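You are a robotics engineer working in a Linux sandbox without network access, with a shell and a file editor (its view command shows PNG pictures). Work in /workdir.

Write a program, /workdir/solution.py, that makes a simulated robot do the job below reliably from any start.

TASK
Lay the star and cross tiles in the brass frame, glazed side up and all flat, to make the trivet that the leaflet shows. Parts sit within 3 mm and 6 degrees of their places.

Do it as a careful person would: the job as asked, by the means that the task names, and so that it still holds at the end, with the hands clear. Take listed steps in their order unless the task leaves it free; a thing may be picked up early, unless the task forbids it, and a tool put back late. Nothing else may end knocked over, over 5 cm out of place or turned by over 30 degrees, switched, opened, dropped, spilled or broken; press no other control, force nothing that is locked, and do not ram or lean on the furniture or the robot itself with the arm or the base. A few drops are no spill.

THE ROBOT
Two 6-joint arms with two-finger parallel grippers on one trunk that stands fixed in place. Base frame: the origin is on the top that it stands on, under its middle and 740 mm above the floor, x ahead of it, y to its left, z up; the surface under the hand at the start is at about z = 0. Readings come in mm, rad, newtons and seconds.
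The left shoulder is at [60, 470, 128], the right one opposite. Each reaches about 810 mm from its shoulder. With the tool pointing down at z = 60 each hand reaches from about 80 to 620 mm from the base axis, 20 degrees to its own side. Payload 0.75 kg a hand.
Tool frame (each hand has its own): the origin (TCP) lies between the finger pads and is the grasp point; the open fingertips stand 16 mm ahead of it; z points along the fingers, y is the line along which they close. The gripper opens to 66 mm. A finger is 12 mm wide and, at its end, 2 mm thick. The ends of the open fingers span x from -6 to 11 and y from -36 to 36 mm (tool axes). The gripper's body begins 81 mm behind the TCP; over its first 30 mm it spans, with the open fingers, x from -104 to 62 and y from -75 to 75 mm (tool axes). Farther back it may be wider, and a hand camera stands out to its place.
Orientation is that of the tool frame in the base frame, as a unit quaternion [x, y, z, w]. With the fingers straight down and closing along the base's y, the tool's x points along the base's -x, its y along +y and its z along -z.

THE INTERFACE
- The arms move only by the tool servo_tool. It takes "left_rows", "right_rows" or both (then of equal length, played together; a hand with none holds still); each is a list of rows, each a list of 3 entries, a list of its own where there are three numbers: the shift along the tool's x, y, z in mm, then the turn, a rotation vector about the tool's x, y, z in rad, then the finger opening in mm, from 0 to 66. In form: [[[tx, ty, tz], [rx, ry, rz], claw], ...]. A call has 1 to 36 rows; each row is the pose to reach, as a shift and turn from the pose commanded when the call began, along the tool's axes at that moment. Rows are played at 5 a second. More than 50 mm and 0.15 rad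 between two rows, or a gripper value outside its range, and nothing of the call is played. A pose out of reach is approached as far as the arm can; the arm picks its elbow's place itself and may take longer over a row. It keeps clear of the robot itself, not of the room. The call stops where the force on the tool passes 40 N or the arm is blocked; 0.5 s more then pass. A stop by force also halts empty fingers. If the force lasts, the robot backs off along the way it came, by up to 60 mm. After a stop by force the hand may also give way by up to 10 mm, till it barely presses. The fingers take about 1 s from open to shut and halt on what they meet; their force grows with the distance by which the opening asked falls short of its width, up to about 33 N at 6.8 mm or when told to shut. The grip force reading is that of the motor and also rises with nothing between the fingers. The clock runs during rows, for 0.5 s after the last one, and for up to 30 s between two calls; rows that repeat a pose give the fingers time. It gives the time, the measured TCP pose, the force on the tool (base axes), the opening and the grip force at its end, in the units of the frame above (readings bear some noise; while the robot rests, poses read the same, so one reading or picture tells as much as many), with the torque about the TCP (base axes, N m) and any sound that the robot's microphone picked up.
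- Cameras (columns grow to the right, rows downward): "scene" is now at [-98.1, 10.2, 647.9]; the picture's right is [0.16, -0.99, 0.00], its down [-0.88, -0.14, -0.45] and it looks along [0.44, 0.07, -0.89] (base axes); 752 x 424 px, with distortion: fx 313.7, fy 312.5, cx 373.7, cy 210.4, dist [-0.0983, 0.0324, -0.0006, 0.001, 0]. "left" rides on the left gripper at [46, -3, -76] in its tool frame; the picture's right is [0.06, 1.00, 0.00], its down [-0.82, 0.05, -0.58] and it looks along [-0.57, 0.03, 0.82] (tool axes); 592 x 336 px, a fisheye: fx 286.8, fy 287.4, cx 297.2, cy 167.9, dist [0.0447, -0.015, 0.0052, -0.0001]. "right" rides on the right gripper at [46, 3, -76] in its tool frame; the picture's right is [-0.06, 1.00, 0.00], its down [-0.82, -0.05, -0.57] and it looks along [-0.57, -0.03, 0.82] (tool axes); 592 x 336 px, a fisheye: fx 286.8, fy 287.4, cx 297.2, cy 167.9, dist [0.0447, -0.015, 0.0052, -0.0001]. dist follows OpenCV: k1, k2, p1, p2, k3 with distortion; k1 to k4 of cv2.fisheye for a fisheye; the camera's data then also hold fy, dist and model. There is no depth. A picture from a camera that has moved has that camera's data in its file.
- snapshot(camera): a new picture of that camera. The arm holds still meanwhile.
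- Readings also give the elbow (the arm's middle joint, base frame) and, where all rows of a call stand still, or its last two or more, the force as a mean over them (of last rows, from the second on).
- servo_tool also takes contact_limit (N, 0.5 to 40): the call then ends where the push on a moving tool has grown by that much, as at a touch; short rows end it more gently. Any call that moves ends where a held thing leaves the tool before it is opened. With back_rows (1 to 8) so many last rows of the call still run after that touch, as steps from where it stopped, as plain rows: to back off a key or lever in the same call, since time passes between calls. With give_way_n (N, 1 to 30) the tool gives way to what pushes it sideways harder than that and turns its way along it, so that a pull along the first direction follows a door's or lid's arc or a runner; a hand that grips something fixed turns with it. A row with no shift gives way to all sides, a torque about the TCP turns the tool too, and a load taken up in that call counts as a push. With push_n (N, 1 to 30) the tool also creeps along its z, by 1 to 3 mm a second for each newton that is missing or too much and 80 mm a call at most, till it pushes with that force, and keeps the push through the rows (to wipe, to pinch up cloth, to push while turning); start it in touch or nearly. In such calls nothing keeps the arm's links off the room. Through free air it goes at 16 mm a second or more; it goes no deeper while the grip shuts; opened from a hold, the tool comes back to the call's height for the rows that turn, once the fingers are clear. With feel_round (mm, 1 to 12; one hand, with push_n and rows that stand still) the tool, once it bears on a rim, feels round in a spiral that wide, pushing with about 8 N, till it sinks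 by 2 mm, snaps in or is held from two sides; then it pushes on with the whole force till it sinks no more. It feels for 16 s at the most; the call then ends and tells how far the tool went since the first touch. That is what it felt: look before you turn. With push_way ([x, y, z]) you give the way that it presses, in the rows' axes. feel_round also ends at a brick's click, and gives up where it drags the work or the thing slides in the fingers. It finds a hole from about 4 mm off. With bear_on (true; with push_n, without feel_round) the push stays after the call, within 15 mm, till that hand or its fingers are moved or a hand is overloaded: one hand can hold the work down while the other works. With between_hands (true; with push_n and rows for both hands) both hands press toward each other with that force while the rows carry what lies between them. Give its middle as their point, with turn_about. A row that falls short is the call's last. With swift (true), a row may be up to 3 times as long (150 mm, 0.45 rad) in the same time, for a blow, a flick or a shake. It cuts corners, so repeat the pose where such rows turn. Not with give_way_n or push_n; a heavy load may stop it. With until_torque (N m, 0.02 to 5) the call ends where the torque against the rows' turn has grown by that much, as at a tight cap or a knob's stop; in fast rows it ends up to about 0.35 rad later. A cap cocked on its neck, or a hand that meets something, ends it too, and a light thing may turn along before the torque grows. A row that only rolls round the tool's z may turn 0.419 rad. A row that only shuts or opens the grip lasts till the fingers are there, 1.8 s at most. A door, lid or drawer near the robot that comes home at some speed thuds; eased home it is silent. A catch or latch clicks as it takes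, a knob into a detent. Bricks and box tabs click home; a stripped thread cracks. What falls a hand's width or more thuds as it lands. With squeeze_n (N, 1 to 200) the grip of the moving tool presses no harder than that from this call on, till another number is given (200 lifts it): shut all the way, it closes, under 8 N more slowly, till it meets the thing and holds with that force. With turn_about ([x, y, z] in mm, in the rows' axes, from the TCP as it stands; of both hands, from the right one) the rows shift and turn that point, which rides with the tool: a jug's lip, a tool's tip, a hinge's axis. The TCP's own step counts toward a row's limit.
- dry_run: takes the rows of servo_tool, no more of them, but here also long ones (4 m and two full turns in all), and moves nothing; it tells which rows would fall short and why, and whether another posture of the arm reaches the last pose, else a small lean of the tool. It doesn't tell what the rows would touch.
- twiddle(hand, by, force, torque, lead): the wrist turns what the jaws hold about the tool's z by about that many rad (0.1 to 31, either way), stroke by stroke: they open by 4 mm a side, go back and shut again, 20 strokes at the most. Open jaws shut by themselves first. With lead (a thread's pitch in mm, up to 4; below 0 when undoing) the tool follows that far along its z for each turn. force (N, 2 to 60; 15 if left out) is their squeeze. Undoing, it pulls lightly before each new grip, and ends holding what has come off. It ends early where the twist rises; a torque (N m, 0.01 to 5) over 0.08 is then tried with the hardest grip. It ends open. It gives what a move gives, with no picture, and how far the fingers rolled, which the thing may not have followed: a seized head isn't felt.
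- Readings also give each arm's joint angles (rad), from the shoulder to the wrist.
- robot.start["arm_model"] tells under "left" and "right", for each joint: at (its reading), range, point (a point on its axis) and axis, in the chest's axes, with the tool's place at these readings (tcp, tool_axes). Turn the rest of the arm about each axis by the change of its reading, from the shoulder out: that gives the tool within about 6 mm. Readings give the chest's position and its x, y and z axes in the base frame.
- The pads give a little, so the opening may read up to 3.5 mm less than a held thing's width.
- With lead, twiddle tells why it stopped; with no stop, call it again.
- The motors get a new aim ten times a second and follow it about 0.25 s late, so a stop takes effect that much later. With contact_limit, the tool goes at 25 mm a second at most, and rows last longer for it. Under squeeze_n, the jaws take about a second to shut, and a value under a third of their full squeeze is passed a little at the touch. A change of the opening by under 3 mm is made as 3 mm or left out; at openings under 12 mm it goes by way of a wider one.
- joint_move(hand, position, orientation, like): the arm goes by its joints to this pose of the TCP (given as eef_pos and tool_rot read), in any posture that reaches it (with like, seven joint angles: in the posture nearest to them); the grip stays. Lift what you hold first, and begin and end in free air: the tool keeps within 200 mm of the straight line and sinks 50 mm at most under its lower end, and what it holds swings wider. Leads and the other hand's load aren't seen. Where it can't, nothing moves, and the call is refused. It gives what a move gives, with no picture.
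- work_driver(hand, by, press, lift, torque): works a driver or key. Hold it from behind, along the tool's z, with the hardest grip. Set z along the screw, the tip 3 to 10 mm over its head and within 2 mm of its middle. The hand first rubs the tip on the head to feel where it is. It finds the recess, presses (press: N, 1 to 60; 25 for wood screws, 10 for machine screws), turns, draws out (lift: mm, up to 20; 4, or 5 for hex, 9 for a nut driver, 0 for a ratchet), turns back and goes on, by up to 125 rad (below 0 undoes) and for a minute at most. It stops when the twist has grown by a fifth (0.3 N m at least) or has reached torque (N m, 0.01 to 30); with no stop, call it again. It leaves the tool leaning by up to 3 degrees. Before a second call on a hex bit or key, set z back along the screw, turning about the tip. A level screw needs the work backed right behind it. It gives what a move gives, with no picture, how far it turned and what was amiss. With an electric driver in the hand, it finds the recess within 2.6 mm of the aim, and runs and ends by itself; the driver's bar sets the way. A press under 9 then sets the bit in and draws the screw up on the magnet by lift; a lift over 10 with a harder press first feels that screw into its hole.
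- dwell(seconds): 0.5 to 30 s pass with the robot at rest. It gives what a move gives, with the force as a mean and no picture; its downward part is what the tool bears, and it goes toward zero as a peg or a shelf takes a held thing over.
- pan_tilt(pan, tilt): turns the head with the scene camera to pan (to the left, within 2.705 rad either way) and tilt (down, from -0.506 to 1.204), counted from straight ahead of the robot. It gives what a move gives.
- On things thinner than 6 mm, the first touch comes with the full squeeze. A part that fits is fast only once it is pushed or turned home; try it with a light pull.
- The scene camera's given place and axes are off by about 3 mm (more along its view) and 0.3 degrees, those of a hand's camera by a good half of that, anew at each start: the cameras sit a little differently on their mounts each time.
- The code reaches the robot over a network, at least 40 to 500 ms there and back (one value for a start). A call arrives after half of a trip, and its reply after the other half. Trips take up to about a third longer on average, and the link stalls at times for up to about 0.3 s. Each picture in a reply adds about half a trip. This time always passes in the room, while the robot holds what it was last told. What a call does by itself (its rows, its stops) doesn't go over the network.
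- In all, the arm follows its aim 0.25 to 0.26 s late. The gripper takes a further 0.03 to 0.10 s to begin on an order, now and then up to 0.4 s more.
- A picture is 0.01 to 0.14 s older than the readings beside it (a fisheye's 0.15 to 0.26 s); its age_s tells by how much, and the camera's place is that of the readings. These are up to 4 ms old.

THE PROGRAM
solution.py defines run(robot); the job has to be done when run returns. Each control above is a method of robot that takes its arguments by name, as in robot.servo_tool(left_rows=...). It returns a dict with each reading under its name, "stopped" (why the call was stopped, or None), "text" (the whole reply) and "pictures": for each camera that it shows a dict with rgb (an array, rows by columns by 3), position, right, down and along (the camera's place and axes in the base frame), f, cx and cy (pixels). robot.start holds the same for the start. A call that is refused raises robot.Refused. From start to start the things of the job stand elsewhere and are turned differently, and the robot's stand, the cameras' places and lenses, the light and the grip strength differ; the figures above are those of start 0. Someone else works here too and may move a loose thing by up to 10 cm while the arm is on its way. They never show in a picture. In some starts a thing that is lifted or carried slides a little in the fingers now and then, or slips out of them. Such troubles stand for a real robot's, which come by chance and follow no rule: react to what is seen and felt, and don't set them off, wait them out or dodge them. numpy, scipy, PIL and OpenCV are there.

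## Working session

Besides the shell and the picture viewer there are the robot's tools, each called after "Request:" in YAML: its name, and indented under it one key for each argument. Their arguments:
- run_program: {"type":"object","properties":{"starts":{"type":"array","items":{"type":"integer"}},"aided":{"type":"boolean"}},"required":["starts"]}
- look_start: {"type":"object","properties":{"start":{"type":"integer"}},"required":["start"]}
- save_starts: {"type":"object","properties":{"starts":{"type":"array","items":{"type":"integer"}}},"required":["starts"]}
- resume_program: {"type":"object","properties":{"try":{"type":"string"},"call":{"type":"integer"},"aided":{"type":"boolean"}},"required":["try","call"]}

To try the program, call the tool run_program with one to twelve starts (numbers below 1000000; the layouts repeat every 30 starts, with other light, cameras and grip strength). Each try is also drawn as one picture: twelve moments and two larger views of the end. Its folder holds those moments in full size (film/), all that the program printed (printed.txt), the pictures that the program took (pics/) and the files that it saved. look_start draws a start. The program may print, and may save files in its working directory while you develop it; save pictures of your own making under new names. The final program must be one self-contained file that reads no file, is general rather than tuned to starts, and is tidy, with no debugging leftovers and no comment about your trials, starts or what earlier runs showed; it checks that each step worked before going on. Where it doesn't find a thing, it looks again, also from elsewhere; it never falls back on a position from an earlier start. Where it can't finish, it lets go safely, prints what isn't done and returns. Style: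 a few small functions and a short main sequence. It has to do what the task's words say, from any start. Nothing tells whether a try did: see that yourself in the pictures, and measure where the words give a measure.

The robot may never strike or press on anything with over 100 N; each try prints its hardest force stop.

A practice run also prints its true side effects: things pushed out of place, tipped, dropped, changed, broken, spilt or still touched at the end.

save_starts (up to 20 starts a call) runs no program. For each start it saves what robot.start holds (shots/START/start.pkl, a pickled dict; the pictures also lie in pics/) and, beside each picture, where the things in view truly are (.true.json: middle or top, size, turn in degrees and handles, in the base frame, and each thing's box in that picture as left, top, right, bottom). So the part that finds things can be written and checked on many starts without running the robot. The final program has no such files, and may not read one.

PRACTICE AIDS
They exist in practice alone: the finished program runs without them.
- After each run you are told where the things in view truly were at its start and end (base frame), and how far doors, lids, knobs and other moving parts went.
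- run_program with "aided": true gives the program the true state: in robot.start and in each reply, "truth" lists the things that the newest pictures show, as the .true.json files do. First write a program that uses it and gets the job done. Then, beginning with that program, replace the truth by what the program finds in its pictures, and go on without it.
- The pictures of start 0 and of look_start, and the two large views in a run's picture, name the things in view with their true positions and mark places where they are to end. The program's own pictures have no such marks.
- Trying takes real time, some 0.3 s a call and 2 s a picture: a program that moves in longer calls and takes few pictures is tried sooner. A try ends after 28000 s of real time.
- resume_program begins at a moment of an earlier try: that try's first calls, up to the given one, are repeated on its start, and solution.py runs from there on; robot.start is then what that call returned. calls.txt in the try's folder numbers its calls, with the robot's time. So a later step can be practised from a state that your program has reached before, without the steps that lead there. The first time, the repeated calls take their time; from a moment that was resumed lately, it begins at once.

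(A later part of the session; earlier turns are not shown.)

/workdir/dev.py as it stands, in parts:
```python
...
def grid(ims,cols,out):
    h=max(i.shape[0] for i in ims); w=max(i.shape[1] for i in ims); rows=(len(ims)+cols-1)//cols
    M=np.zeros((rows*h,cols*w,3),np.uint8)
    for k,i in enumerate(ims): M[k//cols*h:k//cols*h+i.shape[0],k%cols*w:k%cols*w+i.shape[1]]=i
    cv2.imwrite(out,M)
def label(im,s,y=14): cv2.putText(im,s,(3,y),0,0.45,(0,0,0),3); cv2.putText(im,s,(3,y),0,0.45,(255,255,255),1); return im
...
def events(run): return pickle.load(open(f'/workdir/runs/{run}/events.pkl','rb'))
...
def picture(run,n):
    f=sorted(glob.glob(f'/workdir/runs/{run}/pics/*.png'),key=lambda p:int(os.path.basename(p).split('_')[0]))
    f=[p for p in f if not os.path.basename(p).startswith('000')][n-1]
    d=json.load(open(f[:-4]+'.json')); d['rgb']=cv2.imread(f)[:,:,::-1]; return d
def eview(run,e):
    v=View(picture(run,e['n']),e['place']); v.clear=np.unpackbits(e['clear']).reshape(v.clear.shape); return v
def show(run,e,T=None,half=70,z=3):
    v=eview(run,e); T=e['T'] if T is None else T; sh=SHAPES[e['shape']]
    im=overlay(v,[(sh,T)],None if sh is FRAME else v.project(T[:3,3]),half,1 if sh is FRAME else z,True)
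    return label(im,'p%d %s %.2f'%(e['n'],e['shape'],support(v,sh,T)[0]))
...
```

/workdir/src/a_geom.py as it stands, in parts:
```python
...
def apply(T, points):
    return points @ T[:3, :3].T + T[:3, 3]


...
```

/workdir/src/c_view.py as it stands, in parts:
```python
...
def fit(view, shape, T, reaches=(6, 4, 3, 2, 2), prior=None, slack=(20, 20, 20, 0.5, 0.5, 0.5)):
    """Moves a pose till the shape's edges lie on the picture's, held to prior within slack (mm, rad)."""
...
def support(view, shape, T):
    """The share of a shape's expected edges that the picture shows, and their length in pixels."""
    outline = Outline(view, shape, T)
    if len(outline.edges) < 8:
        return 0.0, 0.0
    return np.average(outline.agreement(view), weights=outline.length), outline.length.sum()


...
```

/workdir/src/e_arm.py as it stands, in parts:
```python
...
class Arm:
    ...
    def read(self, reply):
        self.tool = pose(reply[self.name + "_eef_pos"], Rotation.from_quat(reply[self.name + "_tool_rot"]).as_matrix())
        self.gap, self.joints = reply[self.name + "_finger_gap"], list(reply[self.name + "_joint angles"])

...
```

```bash
cd /workdir && awk '$1>=477 && $1<=512' runs/014_start29/trace.txt | cut -c1-170; for s in 7 8 11 13 15 19 22 26 29; do echo "== $s"; grep -E "TAKE.*lean 90|SET DOWN|TOPPLE|recog" runs/014_start$s/trace.txt | grep -A1 -B2 TOPPLE | cut -c1-130 | head -24 | grep -E "recog|SET"; done
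```

```text
 477 c142 p51   glide l 58 to [327.6 394.   75. ] err [ 0.8 -0.9  0.3] [ 0.2 -0.1 -0. ] F [ 0.3 -0.5 -2.9]
 477 c143 p52   reloc corner share 0.70 len 374 moved [-0.4  0.3 -0.6] [ 1.2  1.  -0.7] 0.1s
 477 c143 p52 SET DOWN [388.  460.   14.2] lean 3 tile tilt 89
 484 c144 p52   glide l 96 to [388. 460.  75.] err [-0.6 -0.6  0.4] [-0.   0.1 -0.1] F [-3.2 -0.2 -1. ]
 484 c145 p53   reloc corner share 0.67 len 375 moved [-0.1  0.   0.2] [0.2 0.  0.4] 0.1s
 488 c146 p53   glide l 47 to [388.  460.   28.8] err [ 0.8 -0.3  1. ] [ 0.  -0.   0.2] F [-0.1  0.   2.3]
 490 c147 p53   glide l 23 to [388.  460.    6.8] err [ 4.8 -0.5  9.1] [-0.1 -1.5  0. ] F [-4.2 -0.1 23.7]
 495 c149 p53   grip 66.0 gap 66.1 force 0.2
 495 c149 p53 TOPPLE
 495 c150 p54   reloc corner share 0.59 len 522 moved [-5.7 -1.9  0. ] [ 2.5  0.9 -1.3] 0.1s
 498 c151 p54   glide l 23 to [389.  479.   22.6] err [ 2.4 -0.6  1.3] [-0.1  0.   0. ] F [-0.7  0.1 -2.8]
 501 c152 p54   glide l 31 to [389.9 509.   30.6] err [ 1.8 -0.8  1.1] [ 0.  -0.2  0.1] F [-0.1 -1.3 -2. ]
 504 c153 p54   glide l 25 to [392.5 508.2  56.7] err [-0.5  1.1 -0.3] [-0.  -0.  -0.1] F [-0.3  0.1 -2.7]
 504 c154 p54   grip 66.0 gap 66.1 force 0.0
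 507 c155 p54   glide l 18 to [392.6 509.3  75. ] err [0.1 0.3 0.1] [0. 0. 0.] F [ 0.1  0.5 -3. ]
 510 c156 p54   glide l 39 to [376.7 474.5  80. ] err [-0.1 -1.5 -0.1] [0.1 0.1 0.2] F [ 4.  -0.4 -0.8]
 510 c157 p55   recog 1 [382.7 474.6  10. ] ('corner', array([373.7, 459.4,  20.8]), 91) share 0.76 0.1s
== 7
 362 c154 p65 SET DOWN [ 100.  -164.    14.3] lean 6 tile tilt 91
 394 c168 p68   recog 1 [ 105.4 -183.3   10. ] ('corner', array([ 116.6, -185.9,    4.6]), 9) share 0.70 0.1s
 436 c184 p74 SET DOWN [532.  364.   14.4] lean 0 tile tilt 90
 474 c199 p77   recog 1 [521.8 380.7  10. ] ('corner', array([520.5, 390.9,   4.9]), 1) share 0.75 0.1s
 526 c224 p88 SET DOWN [436.  460.   14.3] lean 0 tile tilt 89
 560 c238 p91   recog 1 [426.1 445.8  10. ] ('corner', array([425.5, 438.7,   4.7]), 4) share 0.81 0.1s
== 8
 255 c86 p33 SET DOWN [ 484. -332.   12.] lean 3 tile tilt 90
 290 c100 p36   recog 1 [ 487.9 -347.1   10. ] ('corner', array([ 494.9, -340.7,    3.3]), 6) share 0.77 0.1s
== 11
 217 c70 p26 SET DOWN [484.  244.   13.3] lean 0 tile tilt 90
 265 c87 p29   recog 1 [500.6 243.8  10. ] ('edge', array([511.6, 244.6,   6. ]), 0) share 0.91 0.1s
 354 c139 p53 SET DOWN [ 100.  -164.    14.2] lean 3 tile tilt 90
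 385 c153 p56   recog 1 [  90.3 -146.6   10. ] ('corner', array([  97.4, -156.3,   15.7]), 94) share 0.59 0.1s
 879 c422 p171 SET DOWN [  28.  -188.    14.3] lean 0 tile tilt 90
 916 c437 p174   recog 1 [  13.3 -175.3   10. ] ('corner', array([  22. , -180.8,   24.8]), 86) share 0.38 0.1s
1025 c489 p197 SET DOWN [ 100.  -164.    14.7] lean 0 tile tilt 90
1053 c503 p200   recog 1 [  83.6 -161.5   10. ] ('corner', array([  90.7, -154.5,   17.5]), 93) share 0.73 0.1s
1122 c531 p211 SET DOWN [  28.  -188.    14.2] lean 3 tile tilt 90
1154 c545 p214   recog 1 [  44.2 -192.5   10. ] ('corner', array([  47.7, -195. ,    8.3]), 6) share 0.65 0.1s
== 13
 213 c77 p30 SET DOWN [ 484.  -428.    14.3] lean 3 tile tilt 90
 247 c92 p33   recog 1 [ 475.2 -413.    10. ] ('corner', array([ 472.8, -404.7,    5.6]), 3) share 0.61 0.1s
 288 c113 p42 SET DOWN [412.  484.   14.2] lean 0 tile tilt 91
 318 c127 p45   recog 1 [403.1 469.1  10. ] ('corner', array([399.5, 483.4,  16.8]), 90) share 0.50 0.1s
 378 c156 p58 SET DOWN [484.  460.   14.2] lean 0 tile tilt 92
 408 c170 p61   recog 1 [475.4 444.8  10. ] ('corner', array([473.9, 435.3,   4.8]), 3) share 0.79 0.1s
== 15
 271 c74 p26 SET DOWN [ 340. -524.   13.] lean 0 tile tilt 90
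 305 c88 p29   recog 1 [ 341.6 -508.6   10. ] ('corner', array([ 343. , -521.9,    5.6]), 6) share 0.68 0.1s
 345 c103 p35 SET DOWN [ 76.  196.   14.6] lean 0 tile tilt 90
 380 c117 p38   recog 1 [ 92.4 183.4  10. ] ('corner', array([102.5, 182.2,   1.7]), 3) share 0.69 0.1s
 434 c138 p47 SET DOWN [388.  -68.   14.6] lean 12 tile tilt 90
 468 c152 p50   recog 1 [408.  -65.6  10. ] ('corner', array([420.5, -71.2,   3.4]), 4) share 0.76 0.1s
== 19
 186 c62 p22 SET DOWN [ 412.  -476.    12.8] lean 3 tile tilt 90
 215 c76 p25   recog 1 [ 412.2 -461.7   10. ] ('corner', array([ 414.3, -469.1,    5.1]), 3) share 0.60 0.1s
== 22
 369 c129 p43 SET DOWN [ 364.  -548.    14.4] lean 3 tile tilt 89
 400 c143 p46   recog 1 [ 373.7 -533.7   10. ] ('corner', array([ 373.8, -518. ,    4.3]), 3) share 0.74 0.1s
== 26
 498 c210 p86 SET DOWN [ 484.  -236.    11.9] lean 3 tile tilt 90
 543 c227 p89   recog 1 [ 490.4 -221.8   10. ] ('corner', array([ 483. , -229. ,    4.4]), 3) share 0.59 0.1s
== 29
 477 c143 p52 SET DOWN [388.  460.   14.2] lean 3 tile tilt 89
 510 c157 p55   recog 1 [382.7 474.6  10. ] ('corner', array([373.7, 459.4,  20.8]), 91) share 0.76 0.1s
 572 c186 p68 SET DOWN [ 484.  -380.    14.2] lean 3 tile tilt 89
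 603 c200 p71   recog 1 [ 492.7 -364.8   10. ] ('corner', array([ 490.5, -375.6,   22.4]), 88) share 0.40 0.1s
 665 c229 p84 SET DOWN [484.  460.   14.2] lean 0 tile tilt 88
 695 c243 p87   recog 1 [474.1 474.4  10. ] ('corner', array([468.4, 460.7,  22. ]), 91) share 0.74 0.1s
 738 c260 p94 SET DOWN [ 460.  -452.    14.2] lean 0 tile tilt 90
 768 c274 p97   recog 1 [ 472.4 -438.6   10. ] ('corner', array([ 473. , -448.9,   15.3]), 94) share 0.65 0.1s
 834 c307 p112 SET DOWN [412.  508.   14.2] lean 0 tile tilt 90
 864 c321 p115   recog 1 [403.5 523.5  10. ] ('corner', array([398.3, 509.2,  20.4]), 91) share 0.73 0.1s
```

```bash
cd /workdir && cat > /tmp/a.py <<'E'
exec(open('dev.py').read())
ims=[]
for n in (51,52,53,54,55,56,69,70,71,141,142,143):
    p=picture('014_start29',n); im=p['rgb'][:,:,::-1].copy()
    im=cv2.resize(im[80:336,170:426],None,fx=1.5,fy=1.5); ims.append(label(im,'p%d'%n))
grid(ims,4,'v/a.png')
E
python3 /tmp/a.py
```

```text
(no output)
```

View /workdir/v/a.png

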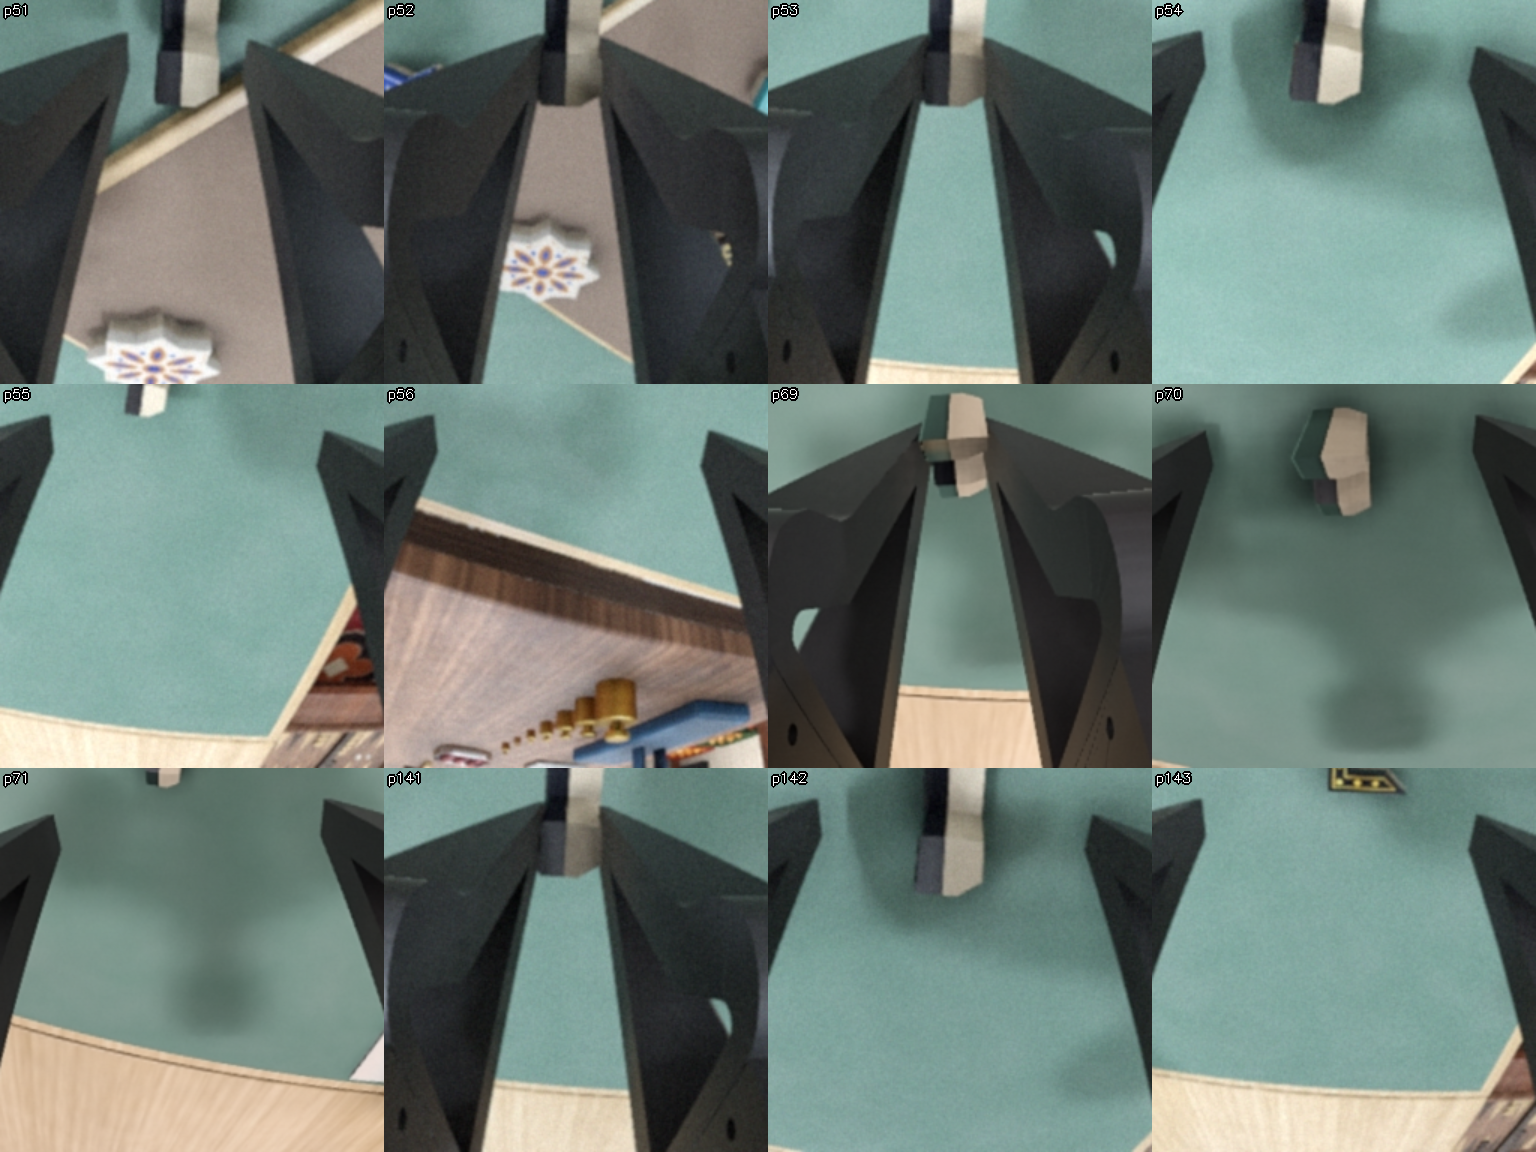

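```bash
cd /workdir && awk '$1>=572 && $1<=604' runs/014_start29/trace.txt | cut -c1-150; sed -n '148,153p;191,196p' runs/014_start29/calls.txt | cut -c1-200
cat > exp/stroke.py <<'E'
import numpy as np
from scipy.spatial.transform import Rotation
def run(robot):
    s = robot.start
    hand = "left" if s["left_eef_pos"][2] < s["right_eef_pos"][2] else "right"
    R = Rotation.from_quat(s[hand + "_tool_rot"]).as_matrix()
    way = np.array([0.9, 30, 8.0]) if hand == "left" else np.array(WAY)
    robot.snapshot(camera=hand)
    for k in range(7):
        step = (R.T @ way / 7).tolist()
        r = robot.servo_tool(**{hand + "_rows": [[step, [0, 0, 0], 66.0]] * 2})
        print(np.round(r[hand + "_eef_pos"], 1), r[hand + "_ft_force"])
        robot.snapshot(camera=hand)
WAY = [0,0,0]
E
cp exp/stroke.py solution.py
```

```text
 572 c185 p67   glide r 62 to [ 418.1 -404.8   75. ] err [0.9 0.5 1.1] [0.1 0.1 0. ] F [-0.7  0.2 -2.7]
 572 c186 p68   reloc corner share 0.85 len 263 moved [ 0.8 -0.5  0.6] [-0.2 -0.7  0.9] 0.1s
 572 c186 p68 SET DOWN [ 484.  -380.    14.2] lean 3 tile tilt 89
 578 c187 p68   glide r 72 to [ 484. -380.   75.] err [1.4 0.7 0.1] [ 0.2 -0.1  0.2] F [-3.8  0.  -0.3]
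 578 c188 p69   reloc corner share 0.86 len 263 moved [ 0.  0. -0.] [ 0.1 -0.1 -0.1] 0.1s
 581 c189 p69   glide r 47 to [ 484.  -380.    27.7] err [0.1 0.3 1. ] [ 0.2 -0.   0.2] F [1.1 0.3 2.3]
 584 c190 p69   glide r 23 to [ 484.  -380.     5.7] err [ 0.6 -0.2  7. ] [-0.2 -0.4  0.1] F [-5.8 -0.7 20.5]
 588 c192 p69   grip 66.0 gap 66.1 force 0.1
 588 c192 p69 TOPPLE
 588 c193 p70   reloc corner share 0.56 len 433 moved [ 0.1 -0.9  0.3] [ 3.7 -1.3 -0.5] 0.2s
 591 c194 p70   glide r 25 to [ 480.8 -359.5   20.9] err [ 1.9 -1.9 -0.5] [ 0.  -0.1  0. ] F [ 0.1 -0.5 -3.3]
 594 c195 p70   glide r 33 to [ 480.5 -329.5   28.9] err [-0.  -1.  -0.3] [ 0.  -0.1  0. ] F [-3.6 -1.9  0.7]
 597 c196 p70   glide r 25 to [ 481.8 -330.4   53.6] err [0.6 1.3 1.4] [ 0.2 -0.1 -0. ] F [ 0.   0.  -1.6]
 598 c197 p70   grip 66.0 gap 66.1 force 0.1
 600 c198 p70   glide r 20 to [ 483.4 -328.9   75. ] err [-0.4  0.3 -0. ] [-0.1  0.2  0. ] F [ 0.3 -0.8 -2.6]
 603 c199 p70   glide r 37 to [ 486.8 -366.2   80. ] err [-0.  -0.3  0.4] [-0.2 -0.   0.1] F [ 6.   1.3 -0.2]
 603 c200 p71   recog 1 [ 492.7 -364.8   10. ] ('corner', array([ 490.5, -375.6,   22.4]), 88) share 0.40 0.1s
148 491.9 s servo_tool
149 494.8 s servo_tool
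150 495.0 s snapshot
151 497.9 s servo_tool
152 500.8 s servo_tool
153 503.5 s servo_tool
191 585.5 s servo_tool
192 588.0 s servo_tool
193 588.2 s snapshot
194 591.2 s servo_tool
195 594.1 s servo_tool
196 596.8 s servo_tool
```

```bash
cd /workdir && sed -i 's/^WAY = .*/WAY = [-0.3, 30, 8.0]/' exp/stroke.py && cp exp/stroke.py solution.py
```

```text
(no output)
```

Request:
resume_program:
  try: "014_start29"
  call: 151
  aided: true

```text
start 29: the program ran to its end; ended at 508 s after 15 calls; force stops 0; side effects: none; picture: runs/015_start29/film.png
truly, at the start (base frame, mm): brass trivet frame middle [295.0, -16.0, 10.0], turned 10.0 degrees; black corner tile middle [333.0, 401.0, 16.0], turned -50.0 degrees; teal edge tile middle [376.0, 305.0, 16.0], turned 83.0 degrees; blue star tile middle [234.0, 384.0, 14.0], turned -105.0 degrees; black corner tile middle [308.0, -151.0, 16.0], turned 166.0 degrees; teal edge tile middle [347.0, -316.0, 16.0], turned 166.0 degrees; white star tile middle [221.0, 280.0, 16.0], turned -137.0 degrees; black corner tile middle [321.0, 219.0, 16.0], turned -106.0 degrees; teal edge tile middle [416.0, 163.0, 11.0], turned -115.0 degrees; blue star tile middle [402.0, -165.0, 16.0], turned 83.0 degrees; black corner tile middle [418.0, -399.0, 16.0], turned 89.0 degrees; teal edge tile middle [267.0, -303.0, 16.0], turned 2.0 degrees; white star tile middle [242.0, -410.0, 16.0], turned -175.0 degrees; yellow cross tile middle [275.0, 138.0, 16.0], turned -89.0 degrees; brown felt board middle [292.0, 234.0, 5.0], turned -90.0 degrees; red felt board middle [291.0, -280.0, 5.0], turned -93.0 degrees
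truly, at the end (base frame, mm): brass trivet frame middle [295.0, -16.0, 10.0], turned 10.0 degrees; black corner tile middle [377.0, 456.0, 16.0], turned 76.0 degrees; teal edge tile middle [376.0, 305.0, 16.0], turned 83.0 degrees; blue star tile middle [234.0, 384.0, 14.0], turned -105.0 degrees; black corner tile middle [308.0, -151.0, 16.0], turned 166.0 degrees; teal edge tile middle [347.0, -316.0, 16.0], turned 166.0 degrees; white star tile middle [221.0, 280.0, 16.0], turned -137.0 degrees; black corner tile middle [321.0, 219.0, 16.0], turned -106.0 degrees; teal edge tile middle [416.0, 163.0, 11.0], turned -115.0 degrees; blue star tile middle [402.0, -165.0, 16.0], turned 83.0 degrees; black corner tile middle [418.0, -399.0, 16.0], turned 89.0 degrees; teal edge tile middle [146.0, -209.0, 7.0], turned -85.0 degrees; white star tile middle [242.0, -410.0, 16.0], turned -175.0 degrees; yellow cross tile middle [275.0, 138.0, 16.0], turned -89.0 degrees; brown felt board middle [292.0, 234.0, 5.0], turned -90.0 degrees; brass weight of 500 g middle [200.0, 750.0, 39.0], turned 90.0 degrees
[395.4 483.4  41.1] [-0.4, -0.1, -2.3]
[396.  487.6  42.3] [0.2, -0.5, -2.6]
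[396.2 491.6  43. ] [1.5, 0.6, -3.0]
[396.  494.9  44.7] [1.1, 1.1, -2.7]
[395.5 499.8  45.5] [0.5, -0.2, -1.9]
[396.5 505.5  47.4] [-0.3, 0.2, -1.0]
[395.7 508.6  47.7] [1.3, 0.3, -2.1]
```

Request:
resume_program:
  try: "014_start29"
  call: 194
  aided: true

```text
start 29: the program ran to its end; ended at 601 s after 15 calls; force stops 0; side effects: none; picture: runs/016_start29/film.png
truly, at the start (base frame, mm): brass trivet frame middle [295.0, -16.0, 10.0], turned 10.0 degrees; black corner tile middle [333.0, 401.0, 16.0], turned -50.0 degrees; teal edge tile middle [376.0, 305.0, 16.0], turned 83.0 degrees; blue star tile middle [234.0, 384.0, 14.0], turned -105.0 degrees; black corner tile middle [308.0, -151.0, 16.0], turned 166.0 degrees; teal edge tile middle [347.0, -316.0, 16.0], turned 166.0 degrees; white star tile middle [221.0, 280.0, 16.0], turned -137.0 degrees; black corner tile middle [321.0, 219.0, 16.0], turned -106.0 degrees; teal edge tile middle [416.0, 163.0, 11.0], turned -115.0 degrees; blue star tile middle [402.0, -165.0, 16.0], turned 83.0 degrees; black corner tile middle [418.0, -399.0, 16.0], turned 89.0 degrees; teal edge tile middle [267.0, -303.0, 16.0], turned 2.0 degrees; white star tile middle [242.0, -410.0, 16.0], turned -175.0 degrees; yellow cross tile middle [275.0, 138.0, 16.0], turned -89.0 degrees; brown felt board middle [292.0, 234.0, 5.0], turned -90.0 degrees; red felt board middle [291.0, -280.0, 5.0], turned -93.0 degrees
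truly, at the end (base frame, mm): brass trivet frame middle [295.0, -16.0, 10.0], turned 10.0 degrees; black corner tile middle [377.0, 456.0, 16.0], turned 75.0 degrees; teal edge tile middle [376.0, 305.0, 16.0], turned 83.0 degrees; blue star tile middle [234.0, 384.0, 14.0], turned -105.0 degrees; black corner tile middle [308.0, -151.0, 16.0], turned 166.0 degrees; teal edge tile middle [347.0, -316.0, 16.0], turned 166.0 degrees; white star tile middle [221.0, 280.0, 16.0], turned -137.0 degrees; black corner tile middle [321.0, 219.0, 16.0], turned -106.0 degrees; teal edge tile middle [416.0, 163.0, 11.0], turned -115.0 degrees; blue star tile middle [402.0, -165.0, 16.0], turned 83.0 degrees; black corner tile middle [493.0, -383.0, 16.0], turned 5.0 degrees; teal edge tile middle [146.0, -209.0, 7.0], turned -85.0 degrees; white star tile middle [242.0, -410.0, 16.0], turned -175.0 degrees; yellow cross tile middle [275.0, 138.0, 16.0], turned -89.0 degrees; red felt board middle [291.0, -280.0, 5.0], turned -93.0 degrees; trivet leaflet middle [573.0, 0.0, 133.0], turned -87.0 degrees
[ 485.7 -355.8   38. ] [0.6, 0.9, -2.8]
[ 485.9 -352.4   40.8] [-0.5, -1.0, -3.0]
[ 485.3 -347.5   42.3] [-0.2, -0.8, -3.1]
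[ 486.5 -342.8   45.1] [-0.7, 0.0, -3.0]
[ 486.5 -338.9   47.7] [-1.8, 0.8, -0.6]
[ 487.2 -333.8   50.3] [-2.1, -0.1, -2.1]
[ 487.4 -329.9   51.9] [-2.3, -1.2, -1.4]
```

```bash
cd /workdir && cat > /tmp/a.py <<'E'
exec(open('dev.py').read())
ims=[]
for run in ('015_start29','016_start29'):
  for f in sorted(glob.glob(f'runs/{run}/pics/*.png'))[-8:]:
    im=cv2.imread(f)
    im=cv2.resize(im[30:190,130:290],None,fx=2.4,fy=2.4,interpolation=cv2.INTER_CUBIC); ims.append(label(im,f[5:8]+f[-14:]))
grid(ims,4,'v/a.png')
E
python3 /tmp/a.py
```

```text
(no output)
```

View /workdir/v/a.png

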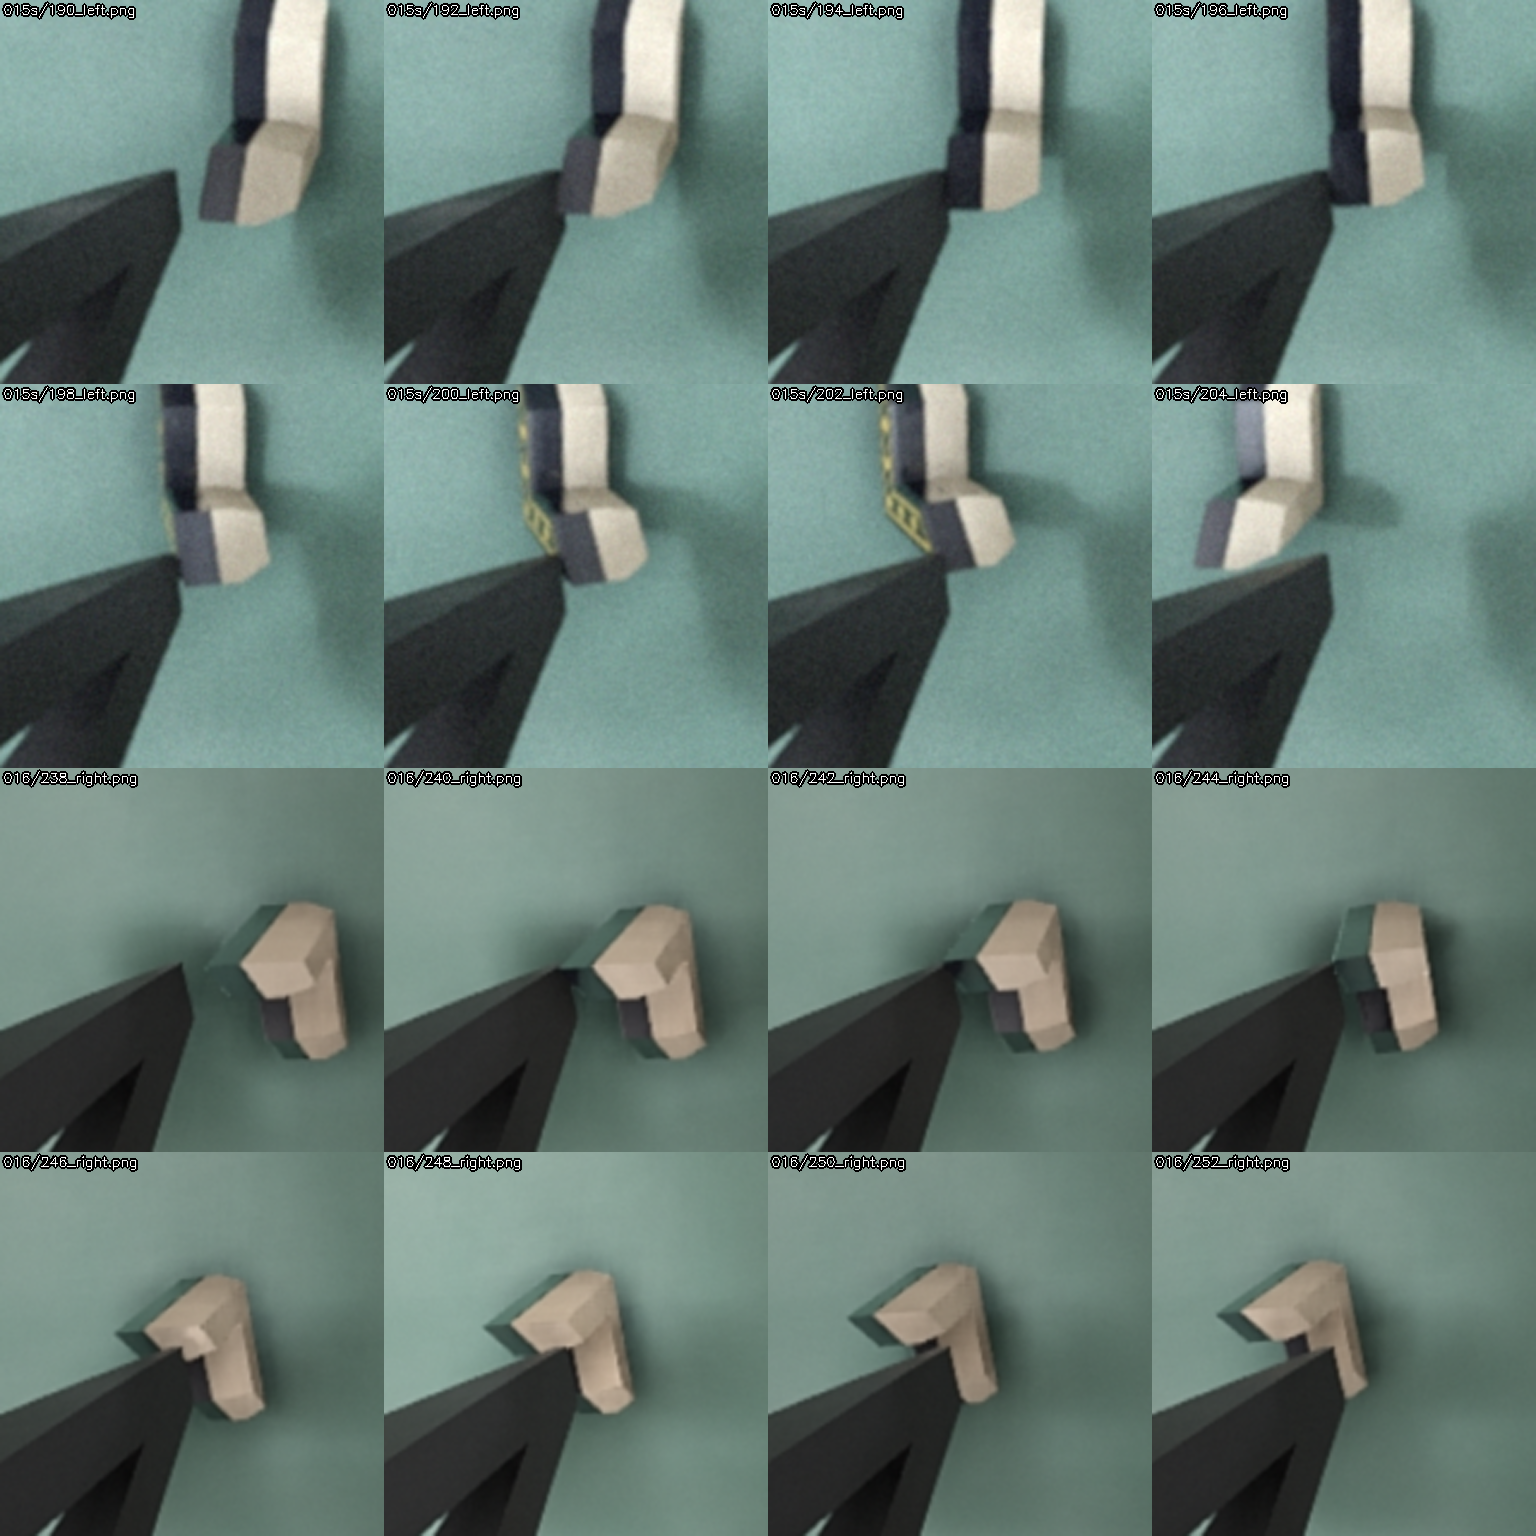

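```bash
cd /workdir && cat > /tmp/a.py <<'E'
exec(open('dev.py').read())
ims=[]
for run,ns in (('014_start29',(53,54,69,70,85,86,95,96)),('014_start11',(54,55,172,173)),):
  E=events(run)
  for n in ns:
    for e in E:
      if e['kind']=='reloc' and e['n']==n and e['shape']=='corner':
        ims.append(show(run,e,half=60,z=3))
        v=eview(run,e)
        T=e['T']
        free=fit(v,CORNER,T,(5,3,2,2),slack=(20,20,20,.3,.3,.3))
        print(run,n,'%.2f'%e['share'],'mid',apply(T,CORNER.middle),'free',apply(free,CORNER.middle)-apply(T,CORNER.middle),'%.2f'%support(v,CORNER,free)[0],'zrange',apply(T,CORNER.corners)[:,2].min().round(1),apply(T,CORNER.corners)[:,2].max().round(1),'cam',v.place[:3,3])
grid(ims,4,'v/a.png')
E
python3 /tmp/a.py
```

```text
014_start29 53 0.67 mid [376.5  459.54  76.42] free [-0.05 -0.01  0.11] 0.76 zrange 60.6 92.1 cam [349.15 457.89 171.03]
014_start29 54 0.59 mid [376.67 457.54  16.72] free [ 0.1   0.   -0.26] 0.70 zrange 0.8 32.5 cam [351.36 457.91 105.06]
014_start29 69 0.86 mid [ 493.56 -378.87   77.19] free [ 0.01 -0.   -0.03] 0.90 zrange 61.4 93.0 cam [ 446.34 -376.4   172.13]
014_start29 70 0.56 mid [ 492.75 -381.16   15.45] free [ 0.  0. -0.] 0.65 zrange -0.8 30.9 cam [ 444.17 -376.61  104.27]
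014_start29 85 0.64 mid [473.28 459.99  76.74] free [-0.32 -0.01  0.61] 0.74 zrange 60.8 92.4 cam [441.04 457.99 169.13]
014_start29 86 0.58 mid [472.01 458.76  15.69] free [ 0.01 -0.   -0.01] 0.71 zrange -0.1 31.3 cam [441.25 458.46 101.83]
014_start29 95 0.72 mid [ 472.73 -450.     79.58] free [ 0.01 -0.   -0.01] 0.79 zrange 63.7 95.0 cam [ 416.91 -447.5   170.18]
014_start29 96 0.79 mid [ 472.41 -454.83   15.32] free [-0.  0.  0.] 0.83 zrange -1.0 30.6 cam [ 415.95 -449.54   99.52]
014_start11 54 0.74 mid [ 105.53 -155.3    78.06] free [ 0.    0.01 -0.02] 0.83 zrange 62.4 93.7 cam [  81.19 -197.13  167.65]
014_start11 55 0.77 mid [ 104.32 -154.69   17.48] free [-0. -0.  0.] 0.82 zrange 1.3 33.4 cam [  79.13 -196.54  100.01]
014_start11 172 0.63 mid [  29.17 -181.29   73.03] free [-0.  0.  0.] 0.76 zrange 56.9 89.2 cam [  28.16 -234.63  161.75]
014_start11 173 0.67 mid [  29.76 -175.97   17.22] free [ 0.   -0.    0.01] 0.75 zrange 1.1 32.8 cam [  27.67 -231.82   97.02]
```

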